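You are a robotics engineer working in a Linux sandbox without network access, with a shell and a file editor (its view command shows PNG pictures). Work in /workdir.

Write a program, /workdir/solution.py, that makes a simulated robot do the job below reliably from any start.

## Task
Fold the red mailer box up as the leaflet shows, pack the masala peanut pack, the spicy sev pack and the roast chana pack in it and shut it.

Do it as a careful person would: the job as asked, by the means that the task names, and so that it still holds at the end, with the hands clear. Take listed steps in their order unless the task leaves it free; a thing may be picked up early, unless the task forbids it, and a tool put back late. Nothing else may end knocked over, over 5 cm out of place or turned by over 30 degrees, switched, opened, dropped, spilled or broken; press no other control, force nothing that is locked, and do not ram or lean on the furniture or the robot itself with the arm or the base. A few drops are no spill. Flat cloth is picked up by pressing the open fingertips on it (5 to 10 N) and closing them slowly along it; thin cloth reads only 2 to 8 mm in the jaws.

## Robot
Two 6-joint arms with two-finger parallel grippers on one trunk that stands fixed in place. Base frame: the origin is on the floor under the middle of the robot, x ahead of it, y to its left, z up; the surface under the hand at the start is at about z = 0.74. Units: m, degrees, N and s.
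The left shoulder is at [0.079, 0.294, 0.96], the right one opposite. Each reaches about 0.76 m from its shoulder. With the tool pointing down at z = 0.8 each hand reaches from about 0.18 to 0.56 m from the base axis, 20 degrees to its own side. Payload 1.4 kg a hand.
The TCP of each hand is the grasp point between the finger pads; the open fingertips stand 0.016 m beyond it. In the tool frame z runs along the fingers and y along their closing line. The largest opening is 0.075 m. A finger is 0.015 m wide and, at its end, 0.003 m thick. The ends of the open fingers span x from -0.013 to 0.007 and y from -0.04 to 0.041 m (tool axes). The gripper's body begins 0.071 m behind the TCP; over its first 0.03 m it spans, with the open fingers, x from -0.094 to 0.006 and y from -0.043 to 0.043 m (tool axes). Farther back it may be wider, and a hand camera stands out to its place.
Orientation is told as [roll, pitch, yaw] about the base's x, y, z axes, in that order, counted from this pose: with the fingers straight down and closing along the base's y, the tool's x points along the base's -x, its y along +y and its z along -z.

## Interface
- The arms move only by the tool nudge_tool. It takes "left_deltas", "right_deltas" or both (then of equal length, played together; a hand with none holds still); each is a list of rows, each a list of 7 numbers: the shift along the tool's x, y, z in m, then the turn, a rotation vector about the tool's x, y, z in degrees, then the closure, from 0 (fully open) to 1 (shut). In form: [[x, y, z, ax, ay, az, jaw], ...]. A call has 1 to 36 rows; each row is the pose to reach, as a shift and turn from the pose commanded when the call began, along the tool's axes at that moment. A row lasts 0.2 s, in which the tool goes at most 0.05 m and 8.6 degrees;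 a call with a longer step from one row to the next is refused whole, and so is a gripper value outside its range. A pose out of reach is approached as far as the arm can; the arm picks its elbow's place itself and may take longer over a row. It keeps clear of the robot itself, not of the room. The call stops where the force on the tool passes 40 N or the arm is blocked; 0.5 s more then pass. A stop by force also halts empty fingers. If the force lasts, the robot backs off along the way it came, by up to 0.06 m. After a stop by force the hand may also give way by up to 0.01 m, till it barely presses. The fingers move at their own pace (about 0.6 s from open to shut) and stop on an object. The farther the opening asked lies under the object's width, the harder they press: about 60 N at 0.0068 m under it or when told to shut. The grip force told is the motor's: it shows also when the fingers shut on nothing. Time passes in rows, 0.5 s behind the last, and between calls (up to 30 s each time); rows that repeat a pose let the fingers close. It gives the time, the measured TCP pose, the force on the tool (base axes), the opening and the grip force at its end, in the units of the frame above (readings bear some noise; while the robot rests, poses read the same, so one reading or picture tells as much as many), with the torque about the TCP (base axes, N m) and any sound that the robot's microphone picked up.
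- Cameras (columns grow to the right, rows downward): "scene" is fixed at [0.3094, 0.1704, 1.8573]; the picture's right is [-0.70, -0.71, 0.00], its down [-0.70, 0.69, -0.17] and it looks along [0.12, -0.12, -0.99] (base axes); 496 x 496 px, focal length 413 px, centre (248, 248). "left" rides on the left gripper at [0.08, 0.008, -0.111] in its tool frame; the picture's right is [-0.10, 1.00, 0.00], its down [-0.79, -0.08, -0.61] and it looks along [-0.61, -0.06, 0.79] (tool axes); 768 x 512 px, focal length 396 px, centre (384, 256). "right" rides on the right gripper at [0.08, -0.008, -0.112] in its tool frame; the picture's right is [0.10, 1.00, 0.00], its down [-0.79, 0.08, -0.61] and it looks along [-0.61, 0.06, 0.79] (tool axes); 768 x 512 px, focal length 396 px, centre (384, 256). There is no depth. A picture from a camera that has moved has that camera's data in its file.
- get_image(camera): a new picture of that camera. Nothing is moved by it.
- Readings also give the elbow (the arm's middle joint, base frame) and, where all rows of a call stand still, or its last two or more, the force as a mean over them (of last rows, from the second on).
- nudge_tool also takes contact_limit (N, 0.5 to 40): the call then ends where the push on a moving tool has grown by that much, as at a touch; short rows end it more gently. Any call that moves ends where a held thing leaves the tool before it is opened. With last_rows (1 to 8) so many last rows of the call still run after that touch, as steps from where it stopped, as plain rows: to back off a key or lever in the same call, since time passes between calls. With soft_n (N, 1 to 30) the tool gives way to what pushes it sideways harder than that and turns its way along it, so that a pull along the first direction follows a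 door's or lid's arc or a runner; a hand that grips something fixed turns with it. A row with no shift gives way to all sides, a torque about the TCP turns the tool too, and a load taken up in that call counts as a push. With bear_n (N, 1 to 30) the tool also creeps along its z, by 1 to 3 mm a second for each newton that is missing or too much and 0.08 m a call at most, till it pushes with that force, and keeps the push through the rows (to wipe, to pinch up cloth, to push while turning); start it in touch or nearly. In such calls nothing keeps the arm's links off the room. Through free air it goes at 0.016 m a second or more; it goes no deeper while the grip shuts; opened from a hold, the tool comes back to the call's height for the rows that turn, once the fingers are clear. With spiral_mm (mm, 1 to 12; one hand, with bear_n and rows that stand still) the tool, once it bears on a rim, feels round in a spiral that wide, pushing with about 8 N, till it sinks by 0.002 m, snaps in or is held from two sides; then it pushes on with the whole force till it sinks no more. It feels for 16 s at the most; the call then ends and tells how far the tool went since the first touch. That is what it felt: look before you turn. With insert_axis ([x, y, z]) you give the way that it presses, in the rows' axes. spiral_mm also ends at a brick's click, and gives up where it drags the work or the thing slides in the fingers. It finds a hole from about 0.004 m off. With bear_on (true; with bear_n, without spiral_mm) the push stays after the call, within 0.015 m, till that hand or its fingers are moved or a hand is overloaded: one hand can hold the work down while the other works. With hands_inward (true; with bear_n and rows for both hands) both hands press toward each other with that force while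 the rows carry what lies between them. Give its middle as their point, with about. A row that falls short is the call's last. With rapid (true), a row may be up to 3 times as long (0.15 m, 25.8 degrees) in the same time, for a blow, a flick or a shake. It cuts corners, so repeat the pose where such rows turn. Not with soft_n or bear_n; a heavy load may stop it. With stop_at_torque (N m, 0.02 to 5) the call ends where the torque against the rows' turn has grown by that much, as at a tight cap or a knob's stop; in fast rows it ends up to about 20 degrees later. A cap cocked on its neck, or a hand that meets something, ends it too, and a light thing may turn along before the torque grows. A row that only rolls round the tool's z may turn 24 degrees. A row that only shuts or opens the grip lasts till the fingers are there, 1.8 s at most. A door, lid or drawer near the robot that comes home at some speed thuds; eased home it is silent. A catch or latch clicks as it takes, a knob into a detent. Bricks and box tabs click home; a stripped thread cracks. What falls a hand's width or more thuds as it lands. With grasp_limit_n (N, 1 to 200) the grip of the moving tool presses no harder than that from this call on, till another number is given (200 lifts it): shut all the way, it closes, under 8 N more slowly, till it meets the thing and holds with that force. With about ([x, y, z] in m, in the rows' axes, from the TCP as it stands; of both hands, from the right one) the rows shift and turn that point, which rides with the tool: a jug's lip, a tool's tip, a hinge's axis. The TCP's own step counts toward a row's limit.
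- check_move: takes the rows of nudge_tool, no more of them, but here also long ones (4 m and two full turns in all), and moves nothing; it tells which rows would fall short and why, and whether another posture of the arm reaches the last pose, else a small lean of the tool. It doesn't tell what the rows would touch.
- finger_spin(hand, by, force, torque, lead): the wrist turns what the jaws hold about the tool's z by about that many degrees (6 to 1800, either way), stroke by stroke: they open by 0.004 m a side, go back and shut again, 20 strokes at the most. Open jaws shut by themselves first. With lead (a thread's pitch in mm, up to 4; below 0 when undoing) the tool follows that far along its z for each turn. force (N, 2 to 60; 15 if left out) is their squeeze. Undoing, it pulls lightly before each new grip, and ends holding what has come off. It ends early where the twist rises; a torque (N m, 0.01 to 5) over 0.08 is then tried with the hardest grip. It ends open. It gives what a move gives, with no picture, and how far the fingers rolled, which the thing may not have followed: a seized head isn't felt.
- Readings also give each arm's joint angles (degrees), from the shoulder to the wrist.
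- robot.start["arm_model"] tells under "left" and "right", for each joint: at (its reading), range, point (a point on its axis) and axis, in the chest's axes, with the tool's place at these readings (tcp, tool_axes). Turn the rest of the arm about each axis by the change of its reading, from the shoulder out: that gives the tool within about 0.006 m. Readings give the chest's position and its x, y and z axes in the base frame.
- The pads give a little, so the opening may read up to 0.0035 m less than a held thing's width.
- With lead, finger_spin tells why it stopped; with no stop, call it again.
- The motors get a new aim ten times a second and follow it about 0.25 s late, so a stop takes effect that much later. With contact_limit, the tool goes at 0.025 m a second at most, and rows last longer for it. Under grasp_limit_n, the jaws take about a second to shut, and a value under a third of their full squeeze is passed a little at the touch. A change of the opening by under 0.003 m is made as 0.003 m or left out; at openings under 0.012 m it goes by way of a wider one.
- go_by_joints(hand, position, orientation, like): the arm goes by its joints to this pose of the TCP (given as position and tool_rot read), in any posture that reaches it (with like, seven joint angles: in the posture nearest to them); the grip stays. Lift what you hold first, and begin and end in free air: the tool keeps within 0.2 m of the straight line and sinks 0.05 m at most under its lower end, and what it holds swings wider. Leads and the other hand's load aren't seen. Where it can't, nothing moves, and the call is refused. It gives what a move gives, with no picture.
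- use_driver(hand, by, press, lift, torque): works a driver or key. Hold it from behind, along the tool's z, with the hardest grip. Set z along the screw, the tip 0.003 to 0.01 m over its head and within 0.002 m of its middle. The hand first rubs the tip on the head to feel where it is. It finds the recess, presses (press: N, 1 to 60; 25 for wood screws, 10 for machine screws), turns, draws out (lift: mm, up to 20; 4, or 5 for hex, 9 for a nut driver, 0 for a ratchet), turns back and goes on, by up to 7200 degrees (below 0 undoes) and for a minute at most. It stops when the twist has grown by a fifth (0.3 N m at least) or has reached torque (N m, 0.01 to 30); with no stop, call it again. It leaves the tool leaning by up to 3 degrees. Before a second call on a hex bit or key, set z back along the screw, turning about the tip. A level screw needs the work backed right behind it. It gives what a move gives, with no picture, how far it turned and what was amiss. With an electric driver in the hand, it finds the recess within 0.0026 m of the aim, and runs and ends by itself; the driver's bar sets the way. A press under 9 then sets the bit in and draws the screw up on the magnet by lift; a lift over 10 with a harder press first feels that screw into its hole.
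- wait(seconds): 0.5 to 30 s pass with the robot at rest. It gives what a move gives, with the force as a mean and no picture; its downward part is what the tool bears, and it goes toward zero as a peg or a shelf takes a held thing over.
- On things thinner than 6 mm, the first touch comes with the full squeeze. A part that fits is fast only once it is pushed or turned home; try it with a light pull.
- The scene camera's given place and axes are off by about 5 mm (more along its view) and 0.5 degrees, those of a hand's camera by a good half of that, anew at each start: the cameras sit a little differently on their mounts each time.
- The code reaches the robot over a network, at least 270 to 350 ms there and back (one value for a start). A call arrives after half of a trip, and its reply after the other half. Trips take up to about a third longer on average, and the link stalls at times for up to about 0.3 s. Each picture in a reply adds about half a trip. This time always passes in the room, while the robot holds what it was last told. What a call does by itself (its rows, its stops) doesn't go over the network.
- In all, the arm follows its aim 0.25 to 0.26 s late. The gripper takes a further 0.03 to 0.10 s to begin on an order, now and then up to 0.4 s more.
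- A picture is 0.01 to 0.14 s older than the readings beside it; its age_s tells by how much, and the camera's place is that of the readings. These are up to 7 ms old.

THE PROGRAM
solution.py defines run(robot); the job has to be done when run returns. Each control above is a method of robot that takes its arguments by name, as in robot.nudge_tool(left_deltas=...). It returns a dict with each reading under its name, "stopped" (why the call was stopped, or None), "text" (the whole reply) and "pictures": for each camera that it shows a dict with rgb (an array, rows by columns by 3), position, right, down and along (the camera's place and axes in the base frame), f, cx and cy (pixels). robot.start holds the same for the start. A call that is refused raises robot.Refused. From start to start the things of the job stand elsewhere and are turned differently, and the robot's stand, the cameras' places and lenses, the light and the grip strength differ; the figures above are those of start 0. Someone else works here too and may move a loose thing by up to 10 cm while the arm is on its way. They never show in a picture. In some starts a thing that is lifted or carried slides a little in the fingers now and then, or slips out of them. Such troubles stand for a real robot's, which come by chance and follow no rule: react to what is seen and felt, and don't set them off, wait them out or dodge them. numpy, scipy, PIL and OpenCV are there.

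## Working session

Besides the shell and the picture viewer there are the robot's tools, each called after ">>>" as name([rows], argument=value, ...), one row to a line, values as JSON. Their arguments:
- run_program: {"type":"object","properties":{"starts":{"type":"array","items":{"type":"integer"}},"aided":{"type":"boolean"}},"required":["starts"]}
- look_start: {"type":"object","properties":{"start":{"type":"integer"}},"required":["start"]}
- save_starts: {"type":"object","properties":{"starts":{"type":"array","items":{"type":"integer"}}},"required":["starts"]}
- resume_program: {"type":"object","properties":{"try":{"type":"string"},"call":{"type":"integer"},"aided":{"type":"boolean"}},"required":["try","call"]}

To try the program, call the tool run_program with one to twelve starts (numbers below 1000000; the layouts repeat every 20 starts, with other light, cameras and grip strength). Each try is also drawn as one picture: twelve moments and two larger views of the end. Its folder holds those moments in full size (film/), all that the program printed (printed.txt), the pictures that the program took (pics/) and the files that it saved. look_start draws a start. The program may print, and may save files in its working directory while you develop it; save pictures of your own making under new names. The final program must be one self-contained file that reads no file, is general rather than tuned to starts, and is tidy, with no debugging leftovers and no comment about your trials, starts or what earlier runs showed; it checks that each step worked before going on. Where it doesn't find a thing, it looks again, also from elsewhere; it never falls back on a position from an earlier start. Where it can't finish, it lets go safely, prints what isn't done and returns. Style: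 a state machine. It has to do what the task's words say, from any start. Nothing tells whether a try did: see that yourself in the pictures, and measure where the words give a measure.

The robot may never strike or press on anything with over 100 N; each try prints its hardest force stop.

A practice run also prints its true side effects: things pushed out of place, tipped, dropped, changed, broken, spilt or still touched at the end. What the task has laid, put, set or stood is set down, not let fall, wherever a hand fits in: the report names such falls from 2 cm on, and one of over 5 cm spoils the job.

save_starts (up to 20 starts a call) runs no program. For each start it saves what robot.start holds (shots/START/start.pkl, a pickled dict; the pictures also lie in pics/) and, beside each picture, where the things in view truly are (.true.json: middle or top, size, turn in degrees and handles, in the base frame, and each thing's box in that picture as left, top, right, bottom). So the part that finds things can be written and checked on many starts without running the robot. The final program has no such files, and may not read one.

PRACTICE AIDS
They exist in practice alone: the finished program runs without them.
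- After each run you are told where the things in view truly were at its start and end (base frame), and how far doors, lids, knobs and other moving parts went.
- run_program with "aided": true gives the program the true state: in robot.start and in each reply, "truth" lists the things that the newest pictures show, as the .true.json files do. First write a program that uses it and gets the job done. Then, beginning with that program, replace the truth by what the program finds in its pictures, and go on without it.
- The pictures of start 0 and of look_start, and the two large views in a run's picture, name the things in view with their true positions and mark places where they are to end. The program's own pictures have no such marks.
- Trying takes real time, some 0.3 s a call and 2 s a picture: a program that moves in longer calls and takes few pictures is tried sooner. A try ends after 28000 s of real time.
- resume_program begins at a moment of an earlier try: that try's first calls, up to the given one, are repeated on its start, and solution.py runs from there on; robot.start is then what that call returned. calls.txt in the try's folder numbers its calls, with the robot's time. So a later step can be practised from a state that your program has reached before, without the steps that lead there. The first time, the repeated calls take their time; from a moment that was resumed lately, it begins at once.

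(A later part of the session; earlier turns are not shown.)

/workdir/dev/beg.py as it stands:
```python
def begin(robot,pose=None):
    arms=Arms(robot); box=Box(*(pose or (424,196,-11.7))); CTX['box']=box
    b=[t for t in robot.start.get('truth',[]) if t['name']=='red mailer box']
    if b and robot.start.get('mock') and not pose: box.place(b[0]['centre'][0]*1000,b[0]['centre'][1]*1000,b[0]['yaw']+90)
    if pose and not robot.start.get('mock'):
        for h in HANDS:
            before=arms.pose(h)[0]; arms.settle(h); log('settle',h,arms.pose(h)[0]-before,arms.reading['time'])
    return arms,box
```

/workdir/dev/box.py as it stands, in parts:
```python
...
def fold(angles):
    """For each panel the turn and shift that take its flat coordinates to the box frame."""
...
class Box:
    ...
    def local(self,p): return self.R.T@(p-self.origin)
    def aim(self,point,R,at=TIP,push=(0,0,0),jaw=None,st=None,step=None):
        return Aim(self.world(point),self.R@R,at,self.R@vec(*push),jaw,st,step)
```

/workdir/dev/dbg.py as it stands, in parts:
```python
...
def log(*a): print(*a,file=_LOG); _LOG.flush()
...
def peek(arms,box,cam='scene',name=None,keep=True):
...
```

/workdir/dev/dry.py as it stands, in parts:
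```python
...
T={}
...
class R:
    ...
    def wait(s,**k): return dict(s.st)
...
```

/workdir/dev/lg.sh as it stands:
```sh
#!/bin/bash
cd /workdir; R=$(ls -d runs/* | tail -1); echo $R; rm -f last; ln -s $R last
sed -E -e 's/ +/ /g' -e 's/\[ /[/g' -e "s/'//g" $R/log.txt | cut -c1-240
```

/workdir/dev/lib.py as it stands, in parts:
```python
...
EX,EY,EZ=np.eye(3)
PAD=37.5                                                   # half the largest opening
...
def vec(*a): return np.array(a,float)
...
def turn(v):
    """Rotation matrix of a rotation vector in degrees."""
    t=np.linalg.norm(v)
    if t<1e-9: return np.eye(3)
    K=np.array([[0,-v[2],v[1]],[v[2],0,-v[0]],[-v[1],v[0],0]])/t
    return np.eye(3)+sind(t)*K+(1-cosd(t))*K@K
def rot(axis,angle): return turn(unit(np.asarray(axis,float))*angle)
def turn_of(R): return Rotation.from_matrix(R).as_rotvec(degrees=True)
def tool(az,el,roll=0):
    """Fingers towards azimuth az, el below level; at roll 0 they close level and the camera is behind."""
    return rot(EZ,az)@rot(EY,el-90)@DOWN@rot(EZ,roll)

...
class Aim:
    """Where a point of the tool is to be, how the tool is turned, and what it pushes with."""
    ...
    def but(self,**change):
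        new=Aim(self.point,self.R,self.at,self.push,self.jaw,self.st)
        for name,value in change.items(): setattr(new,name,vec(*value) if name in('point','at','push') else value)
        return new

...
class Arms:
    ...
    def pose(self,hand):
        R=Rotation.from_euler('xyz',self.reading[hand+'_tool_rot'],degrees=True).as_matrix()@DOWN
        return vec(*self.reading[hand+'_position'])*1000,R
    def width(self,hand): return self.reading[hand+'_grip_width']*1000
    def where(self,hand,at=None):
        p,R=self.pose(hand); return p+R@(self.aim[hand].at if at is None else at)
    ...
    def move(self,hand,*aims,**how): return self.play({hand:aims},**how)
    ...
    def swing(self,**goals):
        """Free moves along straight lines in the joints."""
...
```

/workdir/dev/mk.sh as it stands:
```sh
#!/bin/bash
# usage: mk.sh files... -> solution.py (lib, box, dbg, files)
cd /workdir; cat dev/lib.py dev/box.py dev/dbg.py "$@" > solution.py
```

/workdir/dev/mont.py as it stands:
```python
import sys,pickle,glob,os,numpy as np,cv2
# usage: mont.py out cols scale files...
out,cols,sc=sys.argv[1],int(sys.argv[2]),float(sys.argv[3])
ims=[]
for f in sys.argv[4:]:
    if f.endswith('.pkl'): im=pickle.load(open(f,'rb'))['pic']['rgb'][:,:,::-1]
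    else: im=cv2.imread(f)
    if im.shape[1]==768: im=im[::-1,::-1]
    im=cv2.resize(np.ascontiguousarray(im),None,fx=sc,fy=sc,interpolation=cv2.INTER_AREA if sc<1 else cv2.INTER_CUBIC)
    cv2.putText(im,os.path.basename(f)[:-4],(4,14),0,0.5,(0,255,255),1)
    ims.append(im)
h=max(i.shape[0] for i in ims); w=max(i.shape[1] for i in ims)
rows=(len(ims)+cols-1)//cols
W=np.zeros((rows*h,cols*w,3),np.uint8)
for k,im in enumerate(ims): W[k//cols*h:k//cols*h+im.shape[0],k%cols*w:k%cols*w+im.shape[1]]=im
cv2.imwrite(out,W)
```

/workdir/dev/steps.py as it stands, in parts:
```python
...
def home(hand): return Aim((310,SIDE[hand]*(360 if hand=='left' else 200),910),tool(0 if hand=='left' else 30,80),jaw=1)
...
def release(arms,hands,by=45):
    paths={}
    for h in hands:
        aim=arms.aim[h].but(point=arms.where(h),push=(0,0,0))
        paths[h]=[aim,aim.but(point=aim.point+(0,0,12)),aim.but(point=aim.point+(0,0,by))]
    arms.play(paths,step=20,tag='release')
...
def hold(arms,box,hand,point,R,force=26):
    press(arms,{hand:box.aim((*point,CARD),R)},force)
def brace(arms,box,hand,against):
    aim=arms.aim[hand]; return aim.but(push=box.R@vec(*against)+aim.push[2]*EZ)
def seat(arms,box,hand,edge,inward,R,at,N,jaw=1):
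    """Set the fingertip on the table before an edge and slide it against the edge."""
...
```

View /workdir/start0/pics/000_left.png

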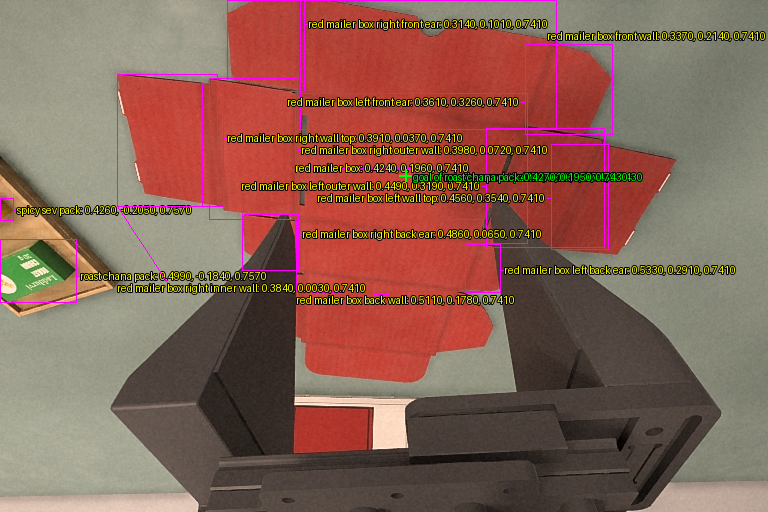

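View /workdir/start0/pics/000_scene.png

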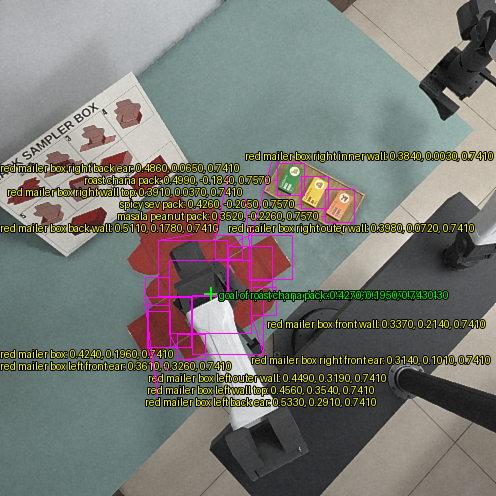

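```bash
cd /workdir; cat dev/crop.py; python3 dev/mont.py /tmp/m.png 2 0.8 last/b_left.pkl last/g8_left.pkl last/g12_left.pkl last/g16_left.pkl
```

```text
import sys,pickle,os,numpy as np,cv2
# usage: crop.py cols scale halfsize files... : crops around the finger tips
cols,sc,hs=int(sys.argv[1]),float(sys.argv[2]),int(sys.argv[3]); ims=[]
for f in sys.argv[4:]:
    im=pickle.load(open(f,'rb'))['pic']['rgb'][::-1,::-1,::-1]; im=np.ascontiguousarray(im[max(0,235-hs):235+hs,384-hs:384+hs])
    im=cv2.resize(im,None,fx=sc,fy=sc,interpolation=cv2.INTER_CUBIC); cv2.putText(im,os.path.basename(f)[:-4],(4,14),0,0.5,(0,255,255),1); ims.append(im)
while len(ims)%cols: ims.append(ims[0]*0)
cv2.imwrite('/tmp/m.png',np.vstack([np.hstack(ims[i:i+cols]) for i in range(0,len(ims),cols)]))
```

View /tmp/m.png

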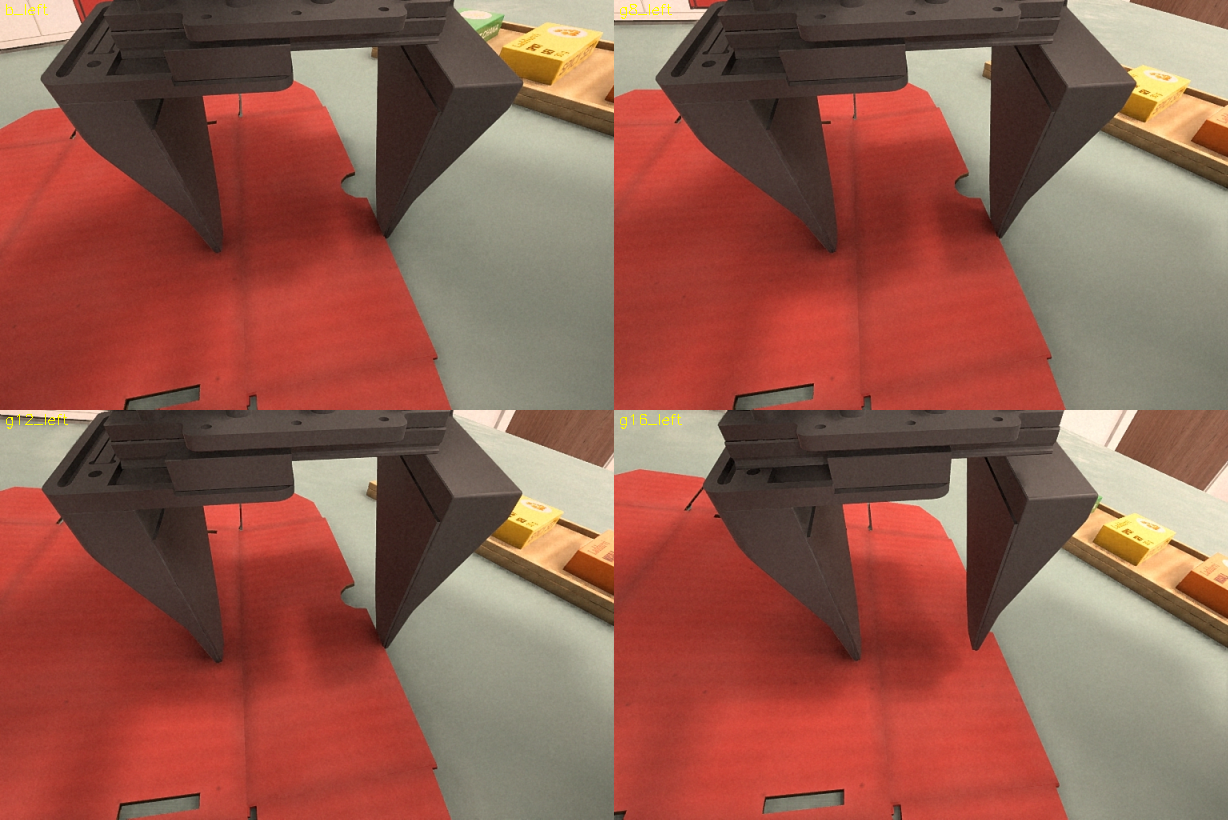

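```bash
cd /workdir; cat > dev/e18.py <<'EOF'
def trial(arms,box,h,N,press_,name,Y=30):
    R=tool(-96,82); s=np.sign(R[:,1]@EX); mid=vec(4,0,16)
    spot_=vec(-88,Y,1.4)
    arms.swing(left=[box.aim(spot_+(0,0,45),R,mid,jaw=0)])
    arms.move(h,box.aim(spot_+(0,0,14),R,mid),box.aim(spot_-(0,0,4),R,mid,(0,0,-1),step=4),step=15,tag='swing')
    for k in range(2):
        p,Rm=arms.pose(h)
        arms.move(h,Aim(p+Rm@mid,Rm,mid,(0,0,-26)),step=10,tag='swing')
    p,Rm=arms.pose(h); share=vec(4,s*PAD*0.65,16)
    arms.move(h,Aim(p+Rm@share,Rm,share,(0,0,-press_)),step=10,tag='share')
    arms.move(h,arms.aim[h].but(jaw=1),grasp_limit_n=N,tag='shut'); log(arms.reading['left_grip_force'])
    thumb=vec(4,s*(arms.width(h)/2+1),16); p,Rm=arms.pose(h); foot=p+Rm@thumb
    for a in (4,6,8,10,12,14,16,18,20,24,28,32,36,40,45):
        arms.move(h,Aim(foot,rot(box.R@EY,a)@Rm,thumb,(0,0,-press_),st={'front':a}),step=8,bend=2,tag='swing')
        ang=peek(arms,box,h,f'{name}{a}',keep=False); log('      hand',turn_of(box.R.T@arms.pose(h)[1]@Rm.T@box.R),'w',round(arms.width(h),1),box.local(arms.where(h)),arms.reading['left_grip_force'])
        if ang.get('front',0)<a-5: break
    arms.move(h,arms.aim[h].but(jaw=0),tag='open')
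    release(arms,[h]); peek(arms,box,h,name+'z')
def run(robot):
    arms,box=begin(robot,(403,116,75)); h='left'
    arms.swing(right=[home('right').but(point=(300,-150,900))])
    for N,P,name in ((5,24,'a'),(20,33,'b'),(30,35,'c')):
        log('TRIAL',N,P); trial(arms,box,h,N,P,name)
EOF
dev/mk.sh dev/steps.py dev/beg.py dev/e18.py
```

```text
(no output)
```

>>> resume_program(try="028_start0", call=12, aided=true)

```text
start 0: the program crashed; ended at 92 s after 41 calls; force stops 1, the hardest at 45 N; side effects: gift front is still touched; picture: runs/033_start0/film.png
truly, at the start (base frame, m): red mailer box middle [0.424, 0.196, 0.741], turned -102.0 degrees; masala peanut pack middle [0.352, -0.226, 0.757], turned -77.0 degrees; red mailer box inside top [0.427, 0.195, 0.743], turned -102.0 degrees; spicy sev pack middle [0.426, -0.205, 0.757], turned -74.0 degrees; roast chana pack middle [0.499, -0.184, 0.757], turned -71.0 degrees; red mailer box front wall middle [0.337, 0.214, 0.741], turned to 0.0 degrees (shut 90.0, open 0.0); red mailer box right front ear middle [0.314, 0.101, 0.741], turned to -0.0 degrees (shut 90.0, open 0.0); red mailer box right outer wall middle [0.398, 0.072, 0.741], turned to -0.0 degrees (shut 90.0, open 0.0); red mailer box left front ear middle [0.361, 0.326, 0.741], turned to -0.0 degrees (shut 90.0, open 0.0); red mailer box right wall top middle [0.391, 0.037, 0.741], turned to 0.0 degrees (shut 90.0, open 0.0); red mailer box back wall middle [0.511, 0.178, 0.741], turned to -0.0 degrees (shut 90.0, open 0.0); red mailer box left outer wall middle [0.449, 0.319, 0.741], turned to -0.0 degrees (shut 90.0, open 0.0); red mailer box right back ear middle [0.486, 0.065, 0.741], turned to 0.0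 degrees (shut 90.0, open 0.0); red mailer box right inner wall middle [0.384, 0.003, 0.741], turned to 0.0 degrees (shut 90.0, open 0.0); red mailer box left wall top middle [0.456, 0.354, 0.741], turned to 0.0 degrees (shut 90.0, open 0.0); red mailer box left back ear middle [0.533, 0.291, 0.741], turned to 0.0 degrees (shut 90.0, open 0.0)
truly, at the end (base frame, m): red mailer box middle [0.401, 0.111, 0.742], turned -15.0 degrees; masala peanut pack middle [0.352, -0.226, 0.757], turned -77.0 degrees; red mailer box inside top [0.402, 0.115, 0.743], turned -15.0 degrees; spicy sev pack middle [0.426, -0.205, 0.757], turned -74.0 degrees; roast chana pack middle [0.499, -0.184, 0.757], turned -71.0 degrees; red mailer box front wall middle [0.379, 0.025, 0.741], turned to 0.0 degrees (shut 90.0, open 0.0); red mailer box left front ear middle [0.268, 0.055, 0.742], turned to 0.1 degrees (shut 90.0, open 0.0); red mailer box left outer wall middle [0.279, 0.143, 0.742], turned to 0.0 degrees (shut 90.0, open 0.0); red mailer box right front ear middle [0.49, -0.003, 0.742], turned to 0.1 degrees (shut 90.0, open 0.0); red mailer box left wall top middle [0.245, 0.152, 0.742], turned to -0.0 degrees (shut 90.0, open 0.0); red mailer box back wall middle [0.424, 0.197, 0.742], turned to -0.0 degrees (shut 90.0, open 0.0); red mailer box right outer wall middle [0.523, 0.079, 0.742], turned to 0.1 degrees (shut 90.0, open 0.0); red mailer box left back ear middle [0.312, 0.225, 0.742], turned to 0.1 degrees (shut 90.0, open 0.0); red mailer box left inner wall middle [0.211, 0.161, 0.741], turned to -0.0 degrees (shut 90.0, open 0.0); red mailer box right wall top middle [0.558, 0.07, 0.742], turned to 0.1 degrees (shut 90.0, open 0.0); red mailer box right back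 ear middle [0.535, 0.166, 0.742], turned to 0.1 degrees (shut 90.0, open 0.0)
truly, parts that move: red mailer box front wall turns from 90 (shut) to 0 (open) degrees: 0 at the start, 0 to 9 on the way, 0 at the end; red mailer box right front ear turns from 90 (shut) to 0 (open) degrees: -0 at the start, -0 to 0.1 on the way, 0.1 at the end; red mailer box right outer wall turns from 90 (shut) to 0 (open) degrees: -0 at the start, -0 to 0.1 on the way, 0.1 at the end; red mailer box left front ear turns from 90 (shut) to 0 (open) degrees: -0 at the start, -0 to 0.1 on the way, 0.1 at the end; red mailer box right wall top turns from 90 (shut) to 0 (open) degrees: 0 at the start, 0 to 0.1 on the way, 0.1 at the end; red mailer box back wall turns from 90 (shut) to 0 (open) degrees: -0 at the start, -0.1 to -0 on the way, -0 at the end; red mailer box left outer wall turns from 90 (shut) to 0 (open) degrees: -0 at the start, -0 to -0 on the way, 0 at the end; red mailer box right back ear turns from 90 (shut) to 0 (open) degrees: 0 at the start, 0 to 0.1 on the way, 0.1 at the end
Traceback (most recent call last):
  File "solution.py", line 307, in run
    log('TRIAL',N,P); trial(arms,box,h,N,P,name)
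                      ~~~~~^^^^^^^^^^^^^^^^^^^^^
  File "solution.py", line 295, in trial
    arms.move(h,arms.aim[h].but(jaw=1),grasp_limit_n=N,tag='shut'); log(arms.reading['left_grip_force'])
    ~~~~~~~~~^^^^^^^^^^^^^^^^^^^^^^^^^^^^^^^^^^^^^^^^^^^^^^^^^^^^^
  File "solution.py", line 105, in move
    def move(self,hand,*aims,**how): return self.play({hand:aims},**how)
                                            ~~~~~~~~~^^^^^^^^^^^^^^^^^^^
  File "solution.py", line 130, in play
    if reply['stopped'] or short: raise Trouble(reply['stopped'] or '; '.join(f'{k}: {reply[k]}' for k in short))
                                  ^^^^^^^^^^^^^^^^^^^^^^^^^^^^^^^^^^^^^^^^^^^^^^^^^^^^^^^^^^^^^^^^^^^^^^^^^^^^^^^
<run_path>.Trouble: stopped in row 1 (left hand): the force on the tool passed its limit at 45 N (the readings are from after the stop); the commanded pose is now the measured one
```

```bash
cd /workdir; dev/lg.sh
```

```text
runs/033_start0
settle left [0.1 0.3 -0.2] 26.2
settle right [-0.4 -0.2 -0.4] 27.2
TRIAL 5 24
t38 share l at[-65.5 30.1 1.6] e[-1.9 -1.4 0.9] F[0.1 -0.1 -24.3] w74.9
t44 shut l at[-70. 30.4 1.7] e[-6.4 -1.1 0.9] F[0.6 -0.3 -24.5] w63.1
5.7
 SEE a4 {front: 4.0} ([0.403, 0.116, 0.742], 75.0, 0)
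 hand [0.4 3.2 -0.2] w 63.1 [-61.8 30.9 1.3] 5.7
 SEE a6 {front: 6.0} ([0.403, 0.116, 0.742], 75.0, 0)
 hand [-0. 5.1 -0.1] w 63.1 [-60.8 30.7 1.5] 5.7
 SEE a8 {front: 7.5} ([0.403, 0.116, 0.741], 75.0, 0)
 hand [0.2 6.7 -0.1] w 63.0 [-60.7 30.6 1.4] 5.7
 SEE a10 {front: 9.0} ([0.403, 0.116, 0.741], 75.0, 0)
 hand [0. 8.9 -0. ] w 63.0 [-60.8 29.9 1.8] 5.4
 SEE a12 {} ([0.403, 0.115, 0.742], 75.0, 0)
 hand [-0.1 10.4 0. ] w 45.4 [-55.7 29.9 0.5] 0.1
t54 open l at[-67.9 31.5 3. ] e[-6. 2. 1.2] F[0.6 -0.4 -24.5] w74.5
t56 release l at[-67.9 32.5 45.3] e[-0. 1. -2.8] F[0.3 -0. 1.3] w75.0
 SEE az {} ([0.403, 0.115, 0.742], 75.0, 0)
TRIAL 20 33
t65 share l at[-62.3 33.2 -2.7] e[-0.9 2.8 -3.8] F[0.2 0.2 -31.3] w75.0
t71 shut l at[-56.6 33.9 -3.3] e[4.8 3.5 -4.4] F[-0.3 0.5 -30.7] w29.4
8.9
 SEE b4 {} ([0.402, 0.114, 0.742], 75.0, 0)
 hand [-0.1 2. -0.1] w 13.1 [-58.4 34.9 -3.9] 0.7
 SEE b6 {} ([0.402, 0.113, 0.742], 75.0, 0)
 hand [-0.1 3.6 -0. ] w 0.0 [-53.3 34.6 -4.7] 16.8
t76 open l at[-84.7 35.5 -0.3] e[-19.4 0.8 3. ] F[1.5 -0.9 -32.7] w73.9
t78 release l at[-84.4 37.3 41.7] e[0.2 1.8 -3. ] F[0.3 -0.1 1.3] w74.7
 SEE bz {} ([0.402, 0.115, 0.742], 75.0, 0)
TRIAL 30 35
t87 share l at[-61.5 33.8 -3.8] e[-0.4 2.8 -4.7] F[0.1 0.4 -32.7] w74.7
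t92 shut l at[-55.6 29. 4.7] e[5.5 -2. 3.7] F[0. 0. 0.] w0.0
 {stopped: stopped in row 1 (left hand): the force on the tool passed its limit at 45 N (the readings are from after the stop); the commanded pose is now the measured one, stops so far: 1, the hardest at 45 N, stopped in row 1 (left hand): 
```

```bash
cd /workdir; cat dev/e15.py; echo ------; cat dev/e16.py; echo -----; cat dev/e8.py; sed -E -e 's/ +/ /g' -e 's/\[ /[/g' -e "s/'//g" runs/015_start0/log.txt | cut -c1-200 | tail -40
```

```text
def place(arms,box,x,y,yaw):
    for k in range(4):
        if abs(yaw-box.yaw)<7 and np.hypot(x-box.origin[0],y-box.origin[1])<10: break
        by=np.clip(yaw-box.yaw+5*np.sign(yaw-box.yaw),-55,55)
        g=rot(EZ,-box.yaw-by/2)@vec(0,105,0)
        shove(arms,box,x,190 if box.yaw+by<60 else y,box.yaw+by,{'left':g[:2],'right':-g[:2]})
        peek(arms,box,'left')
def run(robot):
    arms,box=begin(robot)
    place(arms,box,410,110,80)
    arms.swing(right=[home('right').but(point=(330,-100,880))])
    hold(arms,box,'left',(30,22))
    arms.move('left',brace(arms,box,'left',(-6,0,0)),tag='counter')
    Y=22; R=tool(-105,75); at=vec(4,0,16); edge=vec(-121.6,Y,0)
    met=seat(arms,box,'right',edge,EX,R,at,10)
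    shift=met-edge
    def tip(a):
        Rp,tp=fold({'front':a})['front']
        return box.aim(Rp@edge+tp+shift,rot(EY,-np.interp(a,(30,100),(0,22)))@R,at,Rp@(np.interp(a,(0,30,60,110),(10,10,7,4.5))*EX+3*min(1,a/12)*EZ),st={'front':a})
    a0=0
    for end in (10,15,20,30,45,60,75,90,105,115):
        arms.move('right',*[tip(a) for a in range(a0,end+1,5)],step=5,tag='lift')
        ang=peek(arms,box,'right',f'g{end}',keep=False); a0=end
        if ang.get('front',end)<end/3: return
        if end>=90:
            here=box.local(arms.where('right')); R1=box.R.T@arms.aim['right'].R
            arms.move('right',box.aim(here+(-35,0,-5),R1,at),step=12,tag='back')
            peek(arms,box,'right',f'h{end}',keep=False); a0=end-15
    arms.move('right',box.aim(here+(-45,0,40),R1,at),tag='up')
    release(arms,['left'],100)
    peek(arms,box,'left','r0')
    robot.wait(seconds=30); peek(arms,box,'left','r1')
------
def run(robot):
    arms,box=begin(robot,(403,116,75))
    arms.swing(right=[home('right').but(point=(330,-100,880))])
    hold(arms,box,'left',(0,22),rot(EY,30)@tool(-80,82),30)
    arms.move('left',brace(arms,box,'left',(-4,0,0)),tag='counter')
    for jaw,N,tilt in ((0.6,10,8),(1,15,0)):
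      try:
        Y=22; R=rot(EY,-tilt)@tool(-105,75); at=vec(4,-PAD*(1-jaw)*np.sign(R[:,1]@EX),16); edge=vec(-121.6,Y,0)
        met=seat(arms,box,'right',edge,EX,R,at,N,jaw)
        shift=met-edge
        def tip(a):
            Rp,tp=fold({'front':a})['front']
            return box.aim(Rp@edge+tp+shift,R,at,Rp@(N*EX+4.5*min(1,a/14)*EZ),st={'front':a})
        for a in (8,12,15,18,21,25,30,35):
            arms.move('right',tip(a),step=4,tag='lift')
            ang=peek(arms,box,'right',f'g{N}_{a}',keep=False)
            if ang.get('front',a)<a/3: raise Trouble('lost')
        here=box.local(arms.where('right'))
        arms.move('right',box.aim(here+(-15,0,0),R,at),step=12,tag='back'); peek(arms,box,'right','h',keep=False)
        return
      except Trouble as e:
        log(e); release(arms,['right'])
-----
def run(robot):
    a=Arms(robot)
    O=A([0.424,0.196,0.74]); B=Rz(-11.7)
    def P(x,y,z): return O+B@A([x,y,z])/1000
    def at(): return B.T@(ptof(a,'right',off)-O)*1000
    def st(): log('    at',np.round(at(),1),'F',np.round(B.T@force(a,'right',off),1))
    RL=B@tool(0,90,0)
    a.go('left',tcp(P(0,45,30),RL),RL,0)
    mv(a,'left',[(P(0,45,3),RL,(0,0,16),(0,0,-25),0)],step=0.01)
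    for el,N in ((80,5),(65,5),(86,8)):
        RR=B@tool(90,el,90)
        off=A([0,37.5*np.sign(-RR[2,1]),16])
        mv(a,'right',[(P(0,-245,100),RR,off,(0,0,0),0)])
        z0=1000*(touch2(a,'right',P(0,-240,0),RR,off,0,F=1)-0.74)
        mv(a,'right',[(P(0,-240,z0),RR,off,(0,0,-1),0),(P(0,-212,z0),RR,off,B@A([0,0,-1]),0)],step=0.005,hold=2,tag='slide'); st()
        y0=at()[1]
        mv(a,'right',[(P(0,y0,z0),RR,off,B@A([0,N,-2]),0)],step=0.005,hold=2,tag='push'); st()
        angles(a,'right',f'a{el}')
        for z in (0,4,8,12,18,24,32,40):
            mv(a,'right',[(P(0,y0+z*z/200,z0+z),RR,off,B@A([0,N,0]),0)],step=0.004,tag=f'z{z}'); st()
            angles(a,'right',f'b{el}_{z}')
            if at()[1]>y0+z*z/200+12: break
        mv(a,'right',[(P(0,-250,100),RR,off,(0,0,0),0)]); angles(a,'right',f'c{el}')
t51.5 z24 r p[0.3914 0.0199 0.8032] e[-5.1 -9. -8.7] eR[-2.2 1.1 -0. ] F[1.3, 0.3, -1.6] w0.075 g0.0
 at [5. -203.9 30.9] F [-0. 1.2 1.1]
 ANG b65_24 Rwato=0.7 Rinwa=0.8 Rouwa=0.2 ([0.424, 0.196, 0.741], -102.0, 0)
t53.2 r p[0.379 -0.0206 0.8685] e[0.2 1.5 -1.8] eR[0.3 -0.1 0.2] F[2.0, 1.6, -0.8] w0.075 g0.1
 ANG c65 Rinwa=0.8 Rwato=0.7 Rouwa=0.2 ([0.424, 0.196, 0.741], -102.0, 0)
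t55.1 r p[0.3809 -0.0098 0.8599] e[-0.8 -1.4 1.3] eR[0.2 -0. 0.3] F[-2.8, -3.5, -0.8] w0.075 g0.0
t56.5 above r p[0.3846 -0.0034 0.7736] e[1.9 0.1 3. ] eR[0.4 -0.1 0.3] F[0.2, -0.2, 0.0] w0.075 g0.0
t58.5 touch r p[0.3849 -0.0031 0.7607] e[2.6 1.1 10.7] eR[0.5 -0.2 0.3] F[1.3, -0.9, 4.5] w0.075 g0.0
 surface right [0.3778 -0.0386 0.7419]
t61.3 slide r p[0.3845 0.0087 0.7598] e[-3.4 -14.5 2.3] eR[-2.1 1.2 0.1] F[-1.6, -4.0, 0.2] w0.075 g0.1
 at [-0.9 -228.5 2.8] F [-0.4 1.8 -1.8]
t64.4 push r p[0.3845 0.0105 0.7614] e[-22.8 -49.3 -8.1] eR[-10.9 5.6 -0.2] F[-1.7, -6.4, 3.3] w0.075 g0.4
 at [-1.3 -225.9 2.8] F [0.4 8. -4.4]
 ANG a86 Rinwa=0.8 Rwato=0.7 Rouwa=0.2 ([0.424, 0.196, 0.741], -102.0, 0)
t66.1 z0 r p[0.3848 0.0106 0.7619] e[-23.3 -50.6 -13.1] eR[-10.9 6.1 -0.4] F[-1.0, -6.6, 1.2] w0.075 g0.6
 at [-1.4 -225.7 3.1] F [0.6 7.9 -2.8]
 ANG b86_0 Rinwa=0.8 Rwato=0.7 Rouwa=0.2 ([0.424, 0.196, 0.741], -102.0, 0)
t67.6 z4 r p[0.3851 0.0107 0.7619] e[-22.8 -50.4 -17. ] eR[-10.9 6.1 -0.4] F[-0.5, -6.5, 0.5] w0.075 g0.0
 at [-1.1 -225.5 3.1] F [0.6 7.8 -1.4]
 ANG b86_4 Rinwa=0.8 Rwato=0.7 Rouwa=0.2 ([0.424, 0.196, 0.741], -102.0, 0)
t69.1 z8 r p[0.3851 0.0107 0.7622] e[-22.6 -50.5 -20.5] eR[-10.9 6. -0.4] F[-2.2, -6.9, 0.2] w0.075 g0.1
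 at [-1.1 -225.5 3.4] F [0.5 7.6 0.1]
 ANG b86_8 Rinwa=0.8 Rwato=0.7 Rouwa=0.2 ([0.424, 0.196, 0.741], -102.0, 0)
t70.6 z12 r p[0.3852 0.0107 0.7624] e[-22.4 -50.7 -24.2] eR[-10.8 6. -0.4] F[-1.8, -7.2, 0.1] w0.075 g0.4
 at [-1. -225.5 3.6] F [0.5 7.4 1.5]
 ANG b86_12 Rinwa=0.8 Rwato=0.7 Rouwa=0.3 ([0.424, 0.196, 0.741], -102.0, 0)
t72.3 z18 r p[0.3852 0.011 0.7661] e[-22.2 -51.1 -26.3] eR[-10.9 6. -0.5] F[-4.1, -8.1, -0.7] w0.075 g0.1
 at [-1.1 -225.2 7.3] F [0.5 7.3 2.3]
 ANG b86_18 Rinwa=1.1 Rwato=1.3 Rouwa=1.6 ([0.424, 0.196, 0.741], -102.0, 0)
t74.0 z24 r p[0.3856 0.0115 0.7751] e[-21.7 -51.7 -23.1] eR[-10.7 5.9 -0.6] F[0.7, -4.0, -0.4] w0.075 g0.1
 at [-0.9 -224.6 16.2] F [0.3 7.3 1.4]
 ANG b86_24 Rinwa=4.4 Rwato=4.6 Rouwa=2.1 ([0.424, 0.196, 0.741], -102.0, 0)
t75.9 z32 r p[0.386 0.0139 0.7827] e[-21.3 -51.2 -23.3] eR[-10.8 5.9 -0.6] F[-2.2, -7.1, 0.4] w0.075 g0.0
 at [-1. -222.2 23.9] F [0.4 7.4 1.4]
 ANG b86_32 Rinwa=9.3 Rwato=9.3 Rouwa=1.0 ([0.424, 0.196, 0.741], -102.0, 0)
t77.8 z40 r p[0.3874 0.0195 0.7956] e[-19.9 -48.3 -18.2] eR[-10.1 5.4 -0.6] F[-4.7, -7.5, 2.4] w0.075 g0.2
 at [-0.6 -216.2 36.3] F [0.3 7.1 0.1]
 ANG b86_40 Rinwa=17.0 Rwato=16.1 ([0.424, 0.196, 0.741], -102.0, 0)
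t79.7 r p[0.3805 -0.0132 0.8548] e[-0.2 0.1 -3.8] eR[0. 0.5 0. ] F[3.0, 3.3, -0.8] w0.075 g0.0
 ANG c86 Rinwa=2.2 Rwato=1.2 Rouwa=0.4 ([0.424, 0.196, 0.741], -102.0, 0)
```

```bash
cd /workdir; for r in 024 029 030 031; do echo == $r; sed -E -e 's/ +/ /g' -e 's/\[ /[/g' -e "s/'//g" -e 's/\(\[0.*//' runs/${r}_start0/log.txt | grep -E "seat|lift|SEE" | cut -c1-150 | tail -32; done
```

```text
== 024
t18 seat r at[-118.8 -53. 3.1] e[16.2 -0.4 0.1] F[5.7 -0.1 -1.4] w0.0
t19 seat r at[-117.8 -53.2 3.2] e[1. -0.1 0.2] F[7.6 -0.3 -1.7] w0.0
t23 lift r at[-116.1 -52.2 16. ] e[0.6 1. -1.2] F[7.8 -0.7 3.3] w0.0
t50 seat r at[-118.8 -51.6 3.3] e[15.3 -0.3 -0.4] F[5.9 0.1 -1.7] w0.0
t52 seat r at[-118.1 -51.5 4.2] e[0.7 0. 0.8] F[7.8 0.3 -2.1] w0.0
t55 lift r at[-116.6 -51.2 15.9] e[0.4 0.4 -2.3] F[7.9 -0.5 3.4] w0.0
t83 seat r at[-118.8 -52. 3.3] e[13.5 -0.1 -0.1] F[6.1 -0. -1.7] w0.0
t84 seat r at[-117.9 -52.1 3.1] e[0.9 -0.1 -0.2] F[7.7 -0.2 -1.6] w0.0
t87 lift r at[-117. -51.7 14.3] e[-0. 0.4 -2.8] F[7.9 -0.4 3.6] w0.0
t116 seat r at[-116.5 -50.7 5.2] e[16.3 1.2 2.2] F[5.6 -0.5 -1.4] w0.0
t117 seat r at[-65. -60.1 6.4] e[51.6 -9.4 3.4] F[0.5 -0. -0.2] w0.0
t120 seat r at[-11.1 -68.9 10.1] e[53.9 -8.8 7. ] F[0.1 0.3 -0.7] w0.0
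t122 seat r at[44.5 -76.7 14. ] e[55.5 -7.8 11. ] F[0.4 0.6 -1. ] w0.0
t128 lift r at[111.9 -71.6 59.3] e[66.4 5.1 31.3] F[-0.6 -0.8 1.8] w0.0
t138 seat r at[-116.2 -52.9 3.8] e[17.3 -1.2 0.4] F[5.6 0.2 -1.8] w60.1
t139 seat r at[-114.9 -53.1 3.6] e[1.3 -0.1 0.2] F[7.6 -0.2 -1.7] w60.3
t142 lift r at[-113.9 -52.2 15.1] e[0. 0.9 -2.4] F[7.9 -0.7 3.7] w60.3
t170 seat r at[-118.8 -54.4 3.7] e[13.7 -2.1 0.9] F[3.2 0.5 -2.3] w0.0
t171 seat r at[-118.3 -54.8 3.1] e[0.5 -0.4 0.2] F[4.7 -0.3 -1.8] w0.0
t174 lift r at[-96.5 -54. 16.3] e[20.8 0.8 -0.7] F[1.8 -1. 4.2] w0.0
== 029
t46 seat r at[-118.9 21.9 3. ] e[15.8 -0.5 1.8] F[7.9 -0.2 -0.9] w52.6
t46 seat r at[-118.9 22.1 3. ] e[0. 0.1 1.7] F[0. 0. 0.] w52.7
== 030
t45 seat r at[-118.3 21.2 3.6] e[16.1 -1.1 2.4] F[8. -0.2 -1.2] w52.7
t46 seat r at[-118.1 21.8 3.3] e[0.2 0.6 2. ] F[9.7 -0. -2.6] w52.8
t49 lift r at[-117.4 21.7 10. ] e[0.3 -0.1 -2.4] F[10.1 -0.1 2.1] w52.8
 SEE g10_8 {front: 0.6, back: 1.7} 
t60 seat r at[-115.5 23.9 2.9] e[17.7 0.9 1.8] F[14.5 -0.4 -0.7] w0.0
t62 seat r at[-114.8 24.3 2.6] e[0.7 0.4 1.5] F[16.8 -0.1 -2.4] w0.0
t64 lift r at[-107.9 22.8 8.9] e[6.4 -1.5 -2.8] F[16.2 0.2 2. ] w0.0
 SEE g17_8 {back: 1.1, front: 2.0} 
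== 031
t45 seat r at[-118.6 22.1 3.6] e[16.8 -0.7 2.7] F[7.6 -0.2 -0.6] w30.6
t47 seat r at[-117.9 22.7 3.1] e[0.7 0.6 2.1] F[10.1 -0.4 -3.1] w30.8
t49 lift r at[-117.3 22.3 8.1] e[0.1 -0.4 -4. ] F[9.8 0.1 3. ] w30.8
 SEE g10_8 {front: 3.7} 
t51 lift r at[-116.9 22.6 13.3] e[-0.1 -0.1 -3.4] F[10.2 -0. 3.1] w30.9
 SEE g10_12 {front: 7.8} 
t52 lift r at[-22.8 4.1 71. ] e[93.2 -18.6 51. ] F[1.2 0.4 -1. ] w30.0
 SEE g10_15 {} 
t64 seat r at[-119.7 24.1 2.8] e[15.4 0.7 1.6] F[12.9 -0.4 -1. ] w0.0
t66 seat r at[-119.3 24.6 3.2] e[0.4 0.5 2. ] F[14.9 -0.2 -2.7] w0.0
t68 lift r at[-118.5 24.3 8.6] e[0.4 -0.3 -3.7] F[14.9 -0. 2. ] w0.0
 SEE g15_8 {front: 4.0} 
t69 lift r at[2.6 9.5 67.3] e[120.8 -15.1 50.5] F[0.6 0.4 2.2] w0.0
 SEE g15_12 {} 
```

```bash
cd /workdir
cat > dev/e19.py <<'EOF'
def curl(arms,box,hand,panel,edge,inward,R,N,states,name,follow=0.5,T=1.0):
    at=vec(4,0,16)
    met=seat(arms,box,hand,edge,inward,R,at,N); shift=met-edge
    for st in states:
        Rp,tp=fold(st)[panel]; v=turn_of(Rp); p=Rp@edge+tp
        arms.move(hand,box.aim(p+shift,turn(v*follow)@R,at,Rp@(N*inward+(T+1)*EZ),st=st),step=5,bend=3,tag='lift')
        ang=peek(arms,box,hand,f'{name}{round(np.linalg.norm(v))}',keep=False)
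        if (box.local(arms.where(hand))-p-shift)@inward>15: log('LOST'); break
    here=box.local(arms.where(hand)); R1=box.R.T@arms.aim[hand].R
    arms.move(hand,box.aim(here,R1,at),box.aim(here-30*inward+10*EZ,R1,at),box.aim(here-30*inward+60*EZ,R1,at),step=12,tag='back')
    peek(arms,box,hand,name+'z')
def run(robot):
    arms,box=begin(robot)
    hold(arms,box,'left',(75,10),tool(-30,75),26)
    arms.move('left',brace(arms,box,'left',(0,-4,0)),tag='counter')
    curl(arms,box,'right','bearR',vec(82,-142,0),EY,tool(-12,68),6,[{'bearR':a} for a in (6,12,18,24,30,38,46,54)],'e')
    release(arms,['left'])
    hold(arms,box,'left',(0,-20),tool(-30,85),26)
    arms.move('left',brace(arms,box,'left',(0,-3,0)),tag='counter')
    curl(arms,box,'right','innerR',vec(0,-228.3,0),EY,tool(-15,75),4.5,[{'outerR':a,'topR':min(a/2,8),'innerR':min(a/2,8)} for a in (4,8,12,18,24,32,40,50,60)],'s',follow=0.4,T=0.7)
    release(arms,['left'])
    peek(arms,box,'right','r0'); robot.wait(seconds=30); peek(arms,box,'right','r1')
EOF
dev/mk.sh dev/steps.py dev/beg.py dev/e19.py; python3 dev/dry.py 0
```

```text
0 seat  GAP(22, 'wrist', 'wrist', 'cc')
0 seat  GAP(22, 'wrist', 'wrist', 'cc')
0 lift  GAP(21, 'wrist', 'wrist', 'cc')
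0 lift  GAP(13, 'wrist', 'wrist', 'cc')
0 lift  MARGIN(-99, 'r', None)
0 lift  MARGIN(-99, 'r', None)
0 lift  MARGIN(-99, 'r', None) GAP(22, 'body', 'body')
0 lift  MARGIN(-99, 'r', None) GAP(11, 'wrist', 'body', 'cc')
0 lift  MARGIN(-99, 'r', None) GAP(4, 'arm', 'body', 'cc')
0 lift  MARGIN(-99, 'r', None) GAP(1, 'body', 'body')
0 back  MARGIN(-99, 'r', None) GAP(1, 'body', 'body')
0 release  GAP(11, 'arm', 'body')
0 swing  GAP(1, 'wrist', 'body')
0 down  GAP(2, 'wrist', 'body')
0 press  GAP(2, 'wrist', 'body')
0 counter  GAP(2, 'wrist', 'body')Traceback (most recent call last):
  File "/workdir/dev/dry.py", line 57, in <module>
    S.run(R())
    ~~~~~^^^^^
  File "/workdir/solution.py", line 304, in run
    curl(arms,box,'right','innerR',vec(0,-228.3,0),EY,tool(-15,75),4.5,[{'outerR':a,'topR':min(a/2,8),'innerR':min(a/2,8)} for a in (4,8,12,18,24,32,40,50,60)],'s',follow=0.4,T=0.7)
    ~~~~^^^^^^^^^^^^^^^^^^^^^^^^^^^^^^^^^^^^^^^^^^^^^^^^^^^^^^^^^^^^^^^^^^^^^^^^^^^^^^^^^^^^^^^^^^^^^^^^^^^^^^^^^^^^^^^^^^^^^^^^^^^^^^^^^^^^^^^^^^^^^^^^^^^^^^^^^^^^^^^^^^^^^^^^^^^^^
  File "/workdir/solution.py", line 287, in curl
    met=seat(arms,box,hand,edge,inward,R,at,N); shift=met-edge
  File "/workdir/solution.py", line 267, in seat
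    arms.swing(**{hand:[box.aim(out+(0,0,40),R,at,jaw=jaw)]})
    ~~~~~~~~~~^^^^^^^^^^^^^^^^^^^^^^^^^^^^^^^^^^^^^^^^^^^^^^^
  File "/workdir/solution.py", line 146, in swing
    p0,R0=forward(hand,q0)[:2]
          ~~~~~~~^^^^^^^^^
  File "/workdir/solution.py", line 34, in forward
    s=SIDE[hand]; u=vec(cosd(q[0]),-s*sind(q[0]),0); n=np.cross(EZ,u)
                             ~^^^
TypeError: 'NoneType' object is not subscriptable
```

```bash
cd /workdir; sed -i -e "s/(75,10),tool(-30,75)/(75,25),rot(EX,-20)@tool(-10,75)/" -e "s/tool(-12,68),6,\(.*\),'e')/tool(-12,68),6,\1,'e',follow=0.1)/" -e "s/(0,-20),tool(-30,85)/(0,0),rot(EX,-25)@tool(-10,85)/" -e "s/follow=0.4/follow=0.1/" dev/e19.py; dev/mk.sh dev/steps.py dev/beg.py dev/e19.py; python3 dev/dry.py 0
```

```text
0 lift  MARGIN(-99, 'r', None)
0 lift  MARGIN(-99, 'r', None)
0 back  MARGIN(-99, 'r', None)
0 lift  MARGIN(2, 'r', array([ 47.5,  60.4,  36.2,  85.8, 108.3,  73.9]))
0 back  MARGIN(-4, 'r', array([ 45.6,  52.1,  38. ,  91.7, 108.4,  72. ]))
```

```bash
cd /workdir; sed -i -e "s/tool(-12,68),6/rot(EX,6)@tool(-12,62),6/" -e "s/tool(-15,75),4.5/rot(EX,8)@tool(-15,70),4.5/" -e "s/follow=0.1/follow=0.15/g" dev/e19.py; dev/mk.sh dev/steps.py dev/beg.py dev/e19.py; python3 dev/dry.py 0
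```

```text
(no output)
```

>>> run_program(starts=[0], aided=true)

```text
start 0: the program ran to its end; ended at 93 s after 43 calls; force stops 0; side effects: none; picture: runs/034_start0/film.png
truly, at the start (base frame, m): red mailer box middle [0.424, 0.196, 0.741], turned -102.0 degrees; masala peanut pack middle [0.352, -0.226, 0.757], turned -77.0 degrees; red mailer box inside top [0.427, 0.195, 0.743], turned -102.0 degrees; spicy sev pack middle [0.426, -0.205, 0.757], turned -74.0 degrees; roast chana pack middle [0.499, -0.184, 0.757], turned -71.0 degrees; red mailer box front wall middle [0.337, 0.214, 0.741], turned to 0.0 degrees (shut 90.0, open 0.0); red mailer box right front ear middle [0.314, 0.101, 0.741], turned to -0.0 degrees (shut 90.0, open 0.0); red mailer box right outer wall middle [0.398, 0.072, 0.741], turned to -0.0 degrees (shut 90.0, open 0.0); red mailer box left front ear middle [0.361, 0.326, 0.741], turned to -0.0 degrees (shut 90.0, open 0.0); red mailer box right wall top middle [0.391, 0.037, 0.741], turned to 0.0 degrees (shut 90.0, open 0.0); red mailer box back wall middle [0.511, 0.178, 0.741], turned to -0.0 degrees (shut 90.0, open 0.0); red mailer box left outer wall middle [0.449, 0.319, 0.741], turned to -0.0 degrees (shut 90.0, open 0.0); red mailer box right back ear middle [0.486, 0.065, 0.741], turned to 0.0 degrees (shut 90.0, open 0.0); red mailer box right inner wall middle [0.384, 0.003, 0.741], turned to 0.0 degrees (shut 90.0, open 0.0); red mailer box left wall top middle [0.456, 0.354, 0.741], turned to 0.0 degrees (shut 90.0, open 0.0); red mailer box left back ear middle [0.533, 0.291, 0.741], turned to 0.0 degrees (shut 90.0, open 0.0)
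truly, at the end (base frame, m): red mailer box middle [0.423, 0.196, 0.742], turned -102.0 degrees; masala peanut pack middle [0.352, -0.226, 0.757], turned -77.0 degrees; red mailer box inside top [0.427, 0.195, 0.743], turned -102.0 degrees; spicy sev pack middle [0.426, -0.205, 0.757], turned -74.0 degrees; roast chana pack middle [0.499, -0.184, 0.757], turned -71.0 degrees; red mailer box front wall middle [0.336, 0.214, 0.742], turned to 0.0 degrees (shut 90.0, open 0.0); red mailer box back wall middle [0.511, 0.178, 0.741], turned to -0.0 degrees (shut 90.0, open 0.0); red mailer box left outer wall middle [0.449, 0.319, 0.742], turned to 0.0 degrees (shut 90.0, open 0.0); red mailer box right inner wall middle [0.384, 0.003, 0.742], turned to -0.9 degrees (shut 90.0, open 0.0); red mailer box right outer wall middle [0.398, 0.072, 0.742], turned to 0.7 degrees (shut 90.0, open 0.0); red mailer box right wall top middle [0.391, 0.037, 0.742], turned to -0.4 degrees (shut 90.0, open 0.0); red mailer box left front ear middle [0.361, 0.326, 0.742], turned to 0.0 degrees (shut 90.0, open 0.0); red mailer box left back ear middle [0.532, 0.291, 0.742], turned to 0.0 degrees (shut 90.0, open 0.0); red mailer box right back ear middle [0.486, 0.066, 0.747], turned to 13.3 degrees (shut 90.0, open 0.0); red mailer box right front ear middle [0.314, 0.101, 0.742], turned to 0.0 degrees (shut 90.0, open 0.0); red mailer box left wall top middle [0.456, 0.354, 0.742], turned to -0.0 degrees (shut 90.0, open 0.0)
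truly, parts that move: red mailer box front wall turns from 90 (shut) to 0 (open) degrees: 0 at the start, 0 to 0 on the way, 0 at the end; red mailer box right front ear turns from 90 (shut) to 0 (open) degrees: -0 at the start, -0 to -0 on the way, 0 at the end; red mailer box right outer wall turns from 90 (shut) to 0 (open) degrees: -0 at the start, -0 to 6.7 on the way, 0.7 at the end; red mailer box left front ear turns from 90 (shut) to 0 (open) degrees: -0 at the start, -0 to -0 on the way, 0 at the end; red mailer box right wall top turns from 90 (shut) to 0 (open) degrees: 0 at the start, -0.4 to 11.3 on the way, -0.4 at the end; red mailer box back wall turns from 90 (shut) to 0 (open) degrees: -0 at the start, -0 to -0 on the way, -0 at the end; red mailer box left outer wall turns from 90 (shut) to 0 (open) degrees: -0 at the start, -0 to -0 on the way, 0 at the end; red mailer box right back ear turns from 90 (shut) to 0 (open) degrees: 0 at the start, 0 to 33.3 on the way, 13.3 at the end
```

```bash
cd /workdir; dev/lg.sh
```

```text
runs/034_start0
t4 down l at[74.3 24.8 5.2] e[-0.7 -0.2 6.5] F[0.7 -0.6 -3. ] w0.0
t7 press l at[69. 25.7 -1.5] e[-5.3 0.9 -6.7] F[-0.6 0.3 -23.8] w0.0
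t8 counter l at[68.6 21.8 -0.9] e[-5.7 -2.9 -6.1] F[-0.5 -3.2 -23.6] w0.0
t15 touch r at[80.6 -154.7 0.8] e[-1.4 0.3 4.8] F[0.9 0.6 -2.9] w0.0
t17 seat r at[79.1 -143. 2.4] e[-1.5 11.7 1.7] F[0.2 4.4 -1.3] w0.0
t18 seat r at[78.7 -142.3 2.4] e[-0.4 0.7 1.6] F[0.1 5.8 -2.2] w0.0
t20 lift r at[79.1 -141.5 9.3] e[0.4 0.7 1.4] F[0.2 6.1 1.2] w0.0
 SEE e6 {bearR: 6.3} ([0.424, 0.196, 0.742], -12.0, 0)
t22 lift r at[79. -139.9 17. ] e[0.3 1.6 3.7] F[0.2 6.1 -0.1] w0.0
 SEE e12 {bearR: 15.4} ([0.424, 0.196, 0.742], -12.0, 0)
t23 lift r at[78.9 -136.8 26.1] e[0.2 3.4 7.5] F[0.6 6.3 -1.7] w0.0
 SEE e18 {bearR: 26.4} ([0.424, 0.196, 0.742], -12.0, 0)
t25 lift r at[79.4 -133.7 31.8] e[0.7 4.7 8.1] F[0.6 6.1 -2.4] w0.0
 SEE e24 {bearR: 33.3} ([0.424, 0.196, 0.742], -12.0, 0)
t26 lift r at[78.9 -104.7 41.1] e[0.2 31.3 12.5] F[0. 2.4 -1.8] w0.0
 SEE e30 {bearR: 13.3} ([0.424, 0.196, 0.742], -12.0, 0)
LOST
t30 back r at[76.9 -136.2 94.9] e[-2. -1.5 -6.3] F[-0.3 -0.2 1.4] w0.0
 SEE ez {bearR: 13.3} ([0.424, 0.196, 0.742], -12.0, 0)
t33 release l at[67. 21.7 41.4] e[-1.5 -0.7 -2.6] F[-0.1 0.3 0.4] w0.0
t36 down l at[0.5 0.4 2.8] e[0.5 0.4 4.1] F[0.1 -0.6 -2.6] w0.0
t38 press l at[-1.1 3.7 -1.3] e[-1.6 3.2 -4.1] F[-0.2 -0.1 -24.8] w0.0
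t40 counter l at[-1.3 1. -0.9] e[-1.8 0.6 -3.7] F[-0.2 -2.6 -24.3] w0.0
t44 touch r at[-0.5 -243. -0.1] e[-0.5 -1.7 3.9] F[0.5 0.8 -3.8] w0.0
t46 seat r at[-0.3 -230.7 1.9] e[0.2 12.3 2. ] F[0.1 2.5 -0.7] w0.0
t47 seat r at[-0.7 -230.1 0.8] e[-0.4 0.6 0.9] F[0.3 4.4 -2.5] w0.0
t49 lift r at[-0.3 -229. 14.2] e[0.4 0.6 -0.7] F[0.1 4.5 1.5] w0.0
 SEE s8 {innerR: 2.3, topR: 2.6, outerR: 2.9, bearR: 13.3} ([0.423, 0.196, 0.741], -12.0, 0)
t51 lift r at[-0.3 -226.8 26.9] e[0.3 0.4 -1.8] F[-0.2 4.3 1.6] w0.0
 SEE s16 {innerR: 6.4, topR: 6.7, outerR: 4.6, bearR: 13.3} ([0.423, 0.196, 0.741], -12.0, 0)
t53 lift r at[-0.5 -222. 41.6] e[0.1 1.5 -0.6] F[-0.1 4.4 0.3] w0.0
 SEE s24 {innerR: 10.8, topR: 11.3, outerR: 6.7, bearR: 13.3} ([0.423, 0.196, 0.741], -12.0, 0)
t55 lift r at[2.5 -189.9 65.8] e[3.2 26.3 6.4] F[0. 1.3 -0.5] w0.0
 SEE s34 {innerR: -0.9, outerR: 0.7, bearR: 13.3} ([0.423, 0.196, 0.741], -12.0, 0)
LOST
t58 back r at[1.7 -220.9 120.9] e[-0.8 -1. -5. ] F[-0.2 -0.2 1.8] w0.0
 SEE sz {innerR: -0.9, outerR: 0.7, bearR: 13.3} ([0.423, 0.196, 0.741], -12.0, 0)
t61 release l at[-1.1 0.3 41.1] e[-1. -1.1 -3. ] F[-0.2 0.6 1.1] w0.0
 SEE r0 {innerR: -0.9, outerR: 0.7, bearR: 13.3} ([0.423, 0.196, 0.742], -12.0, 0)
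 SEE r1 {innerR: -0.9, outerR: 0.7, bearR: 13.3} ([0.423, 0.196, 0.742], -12.0, 0)
```

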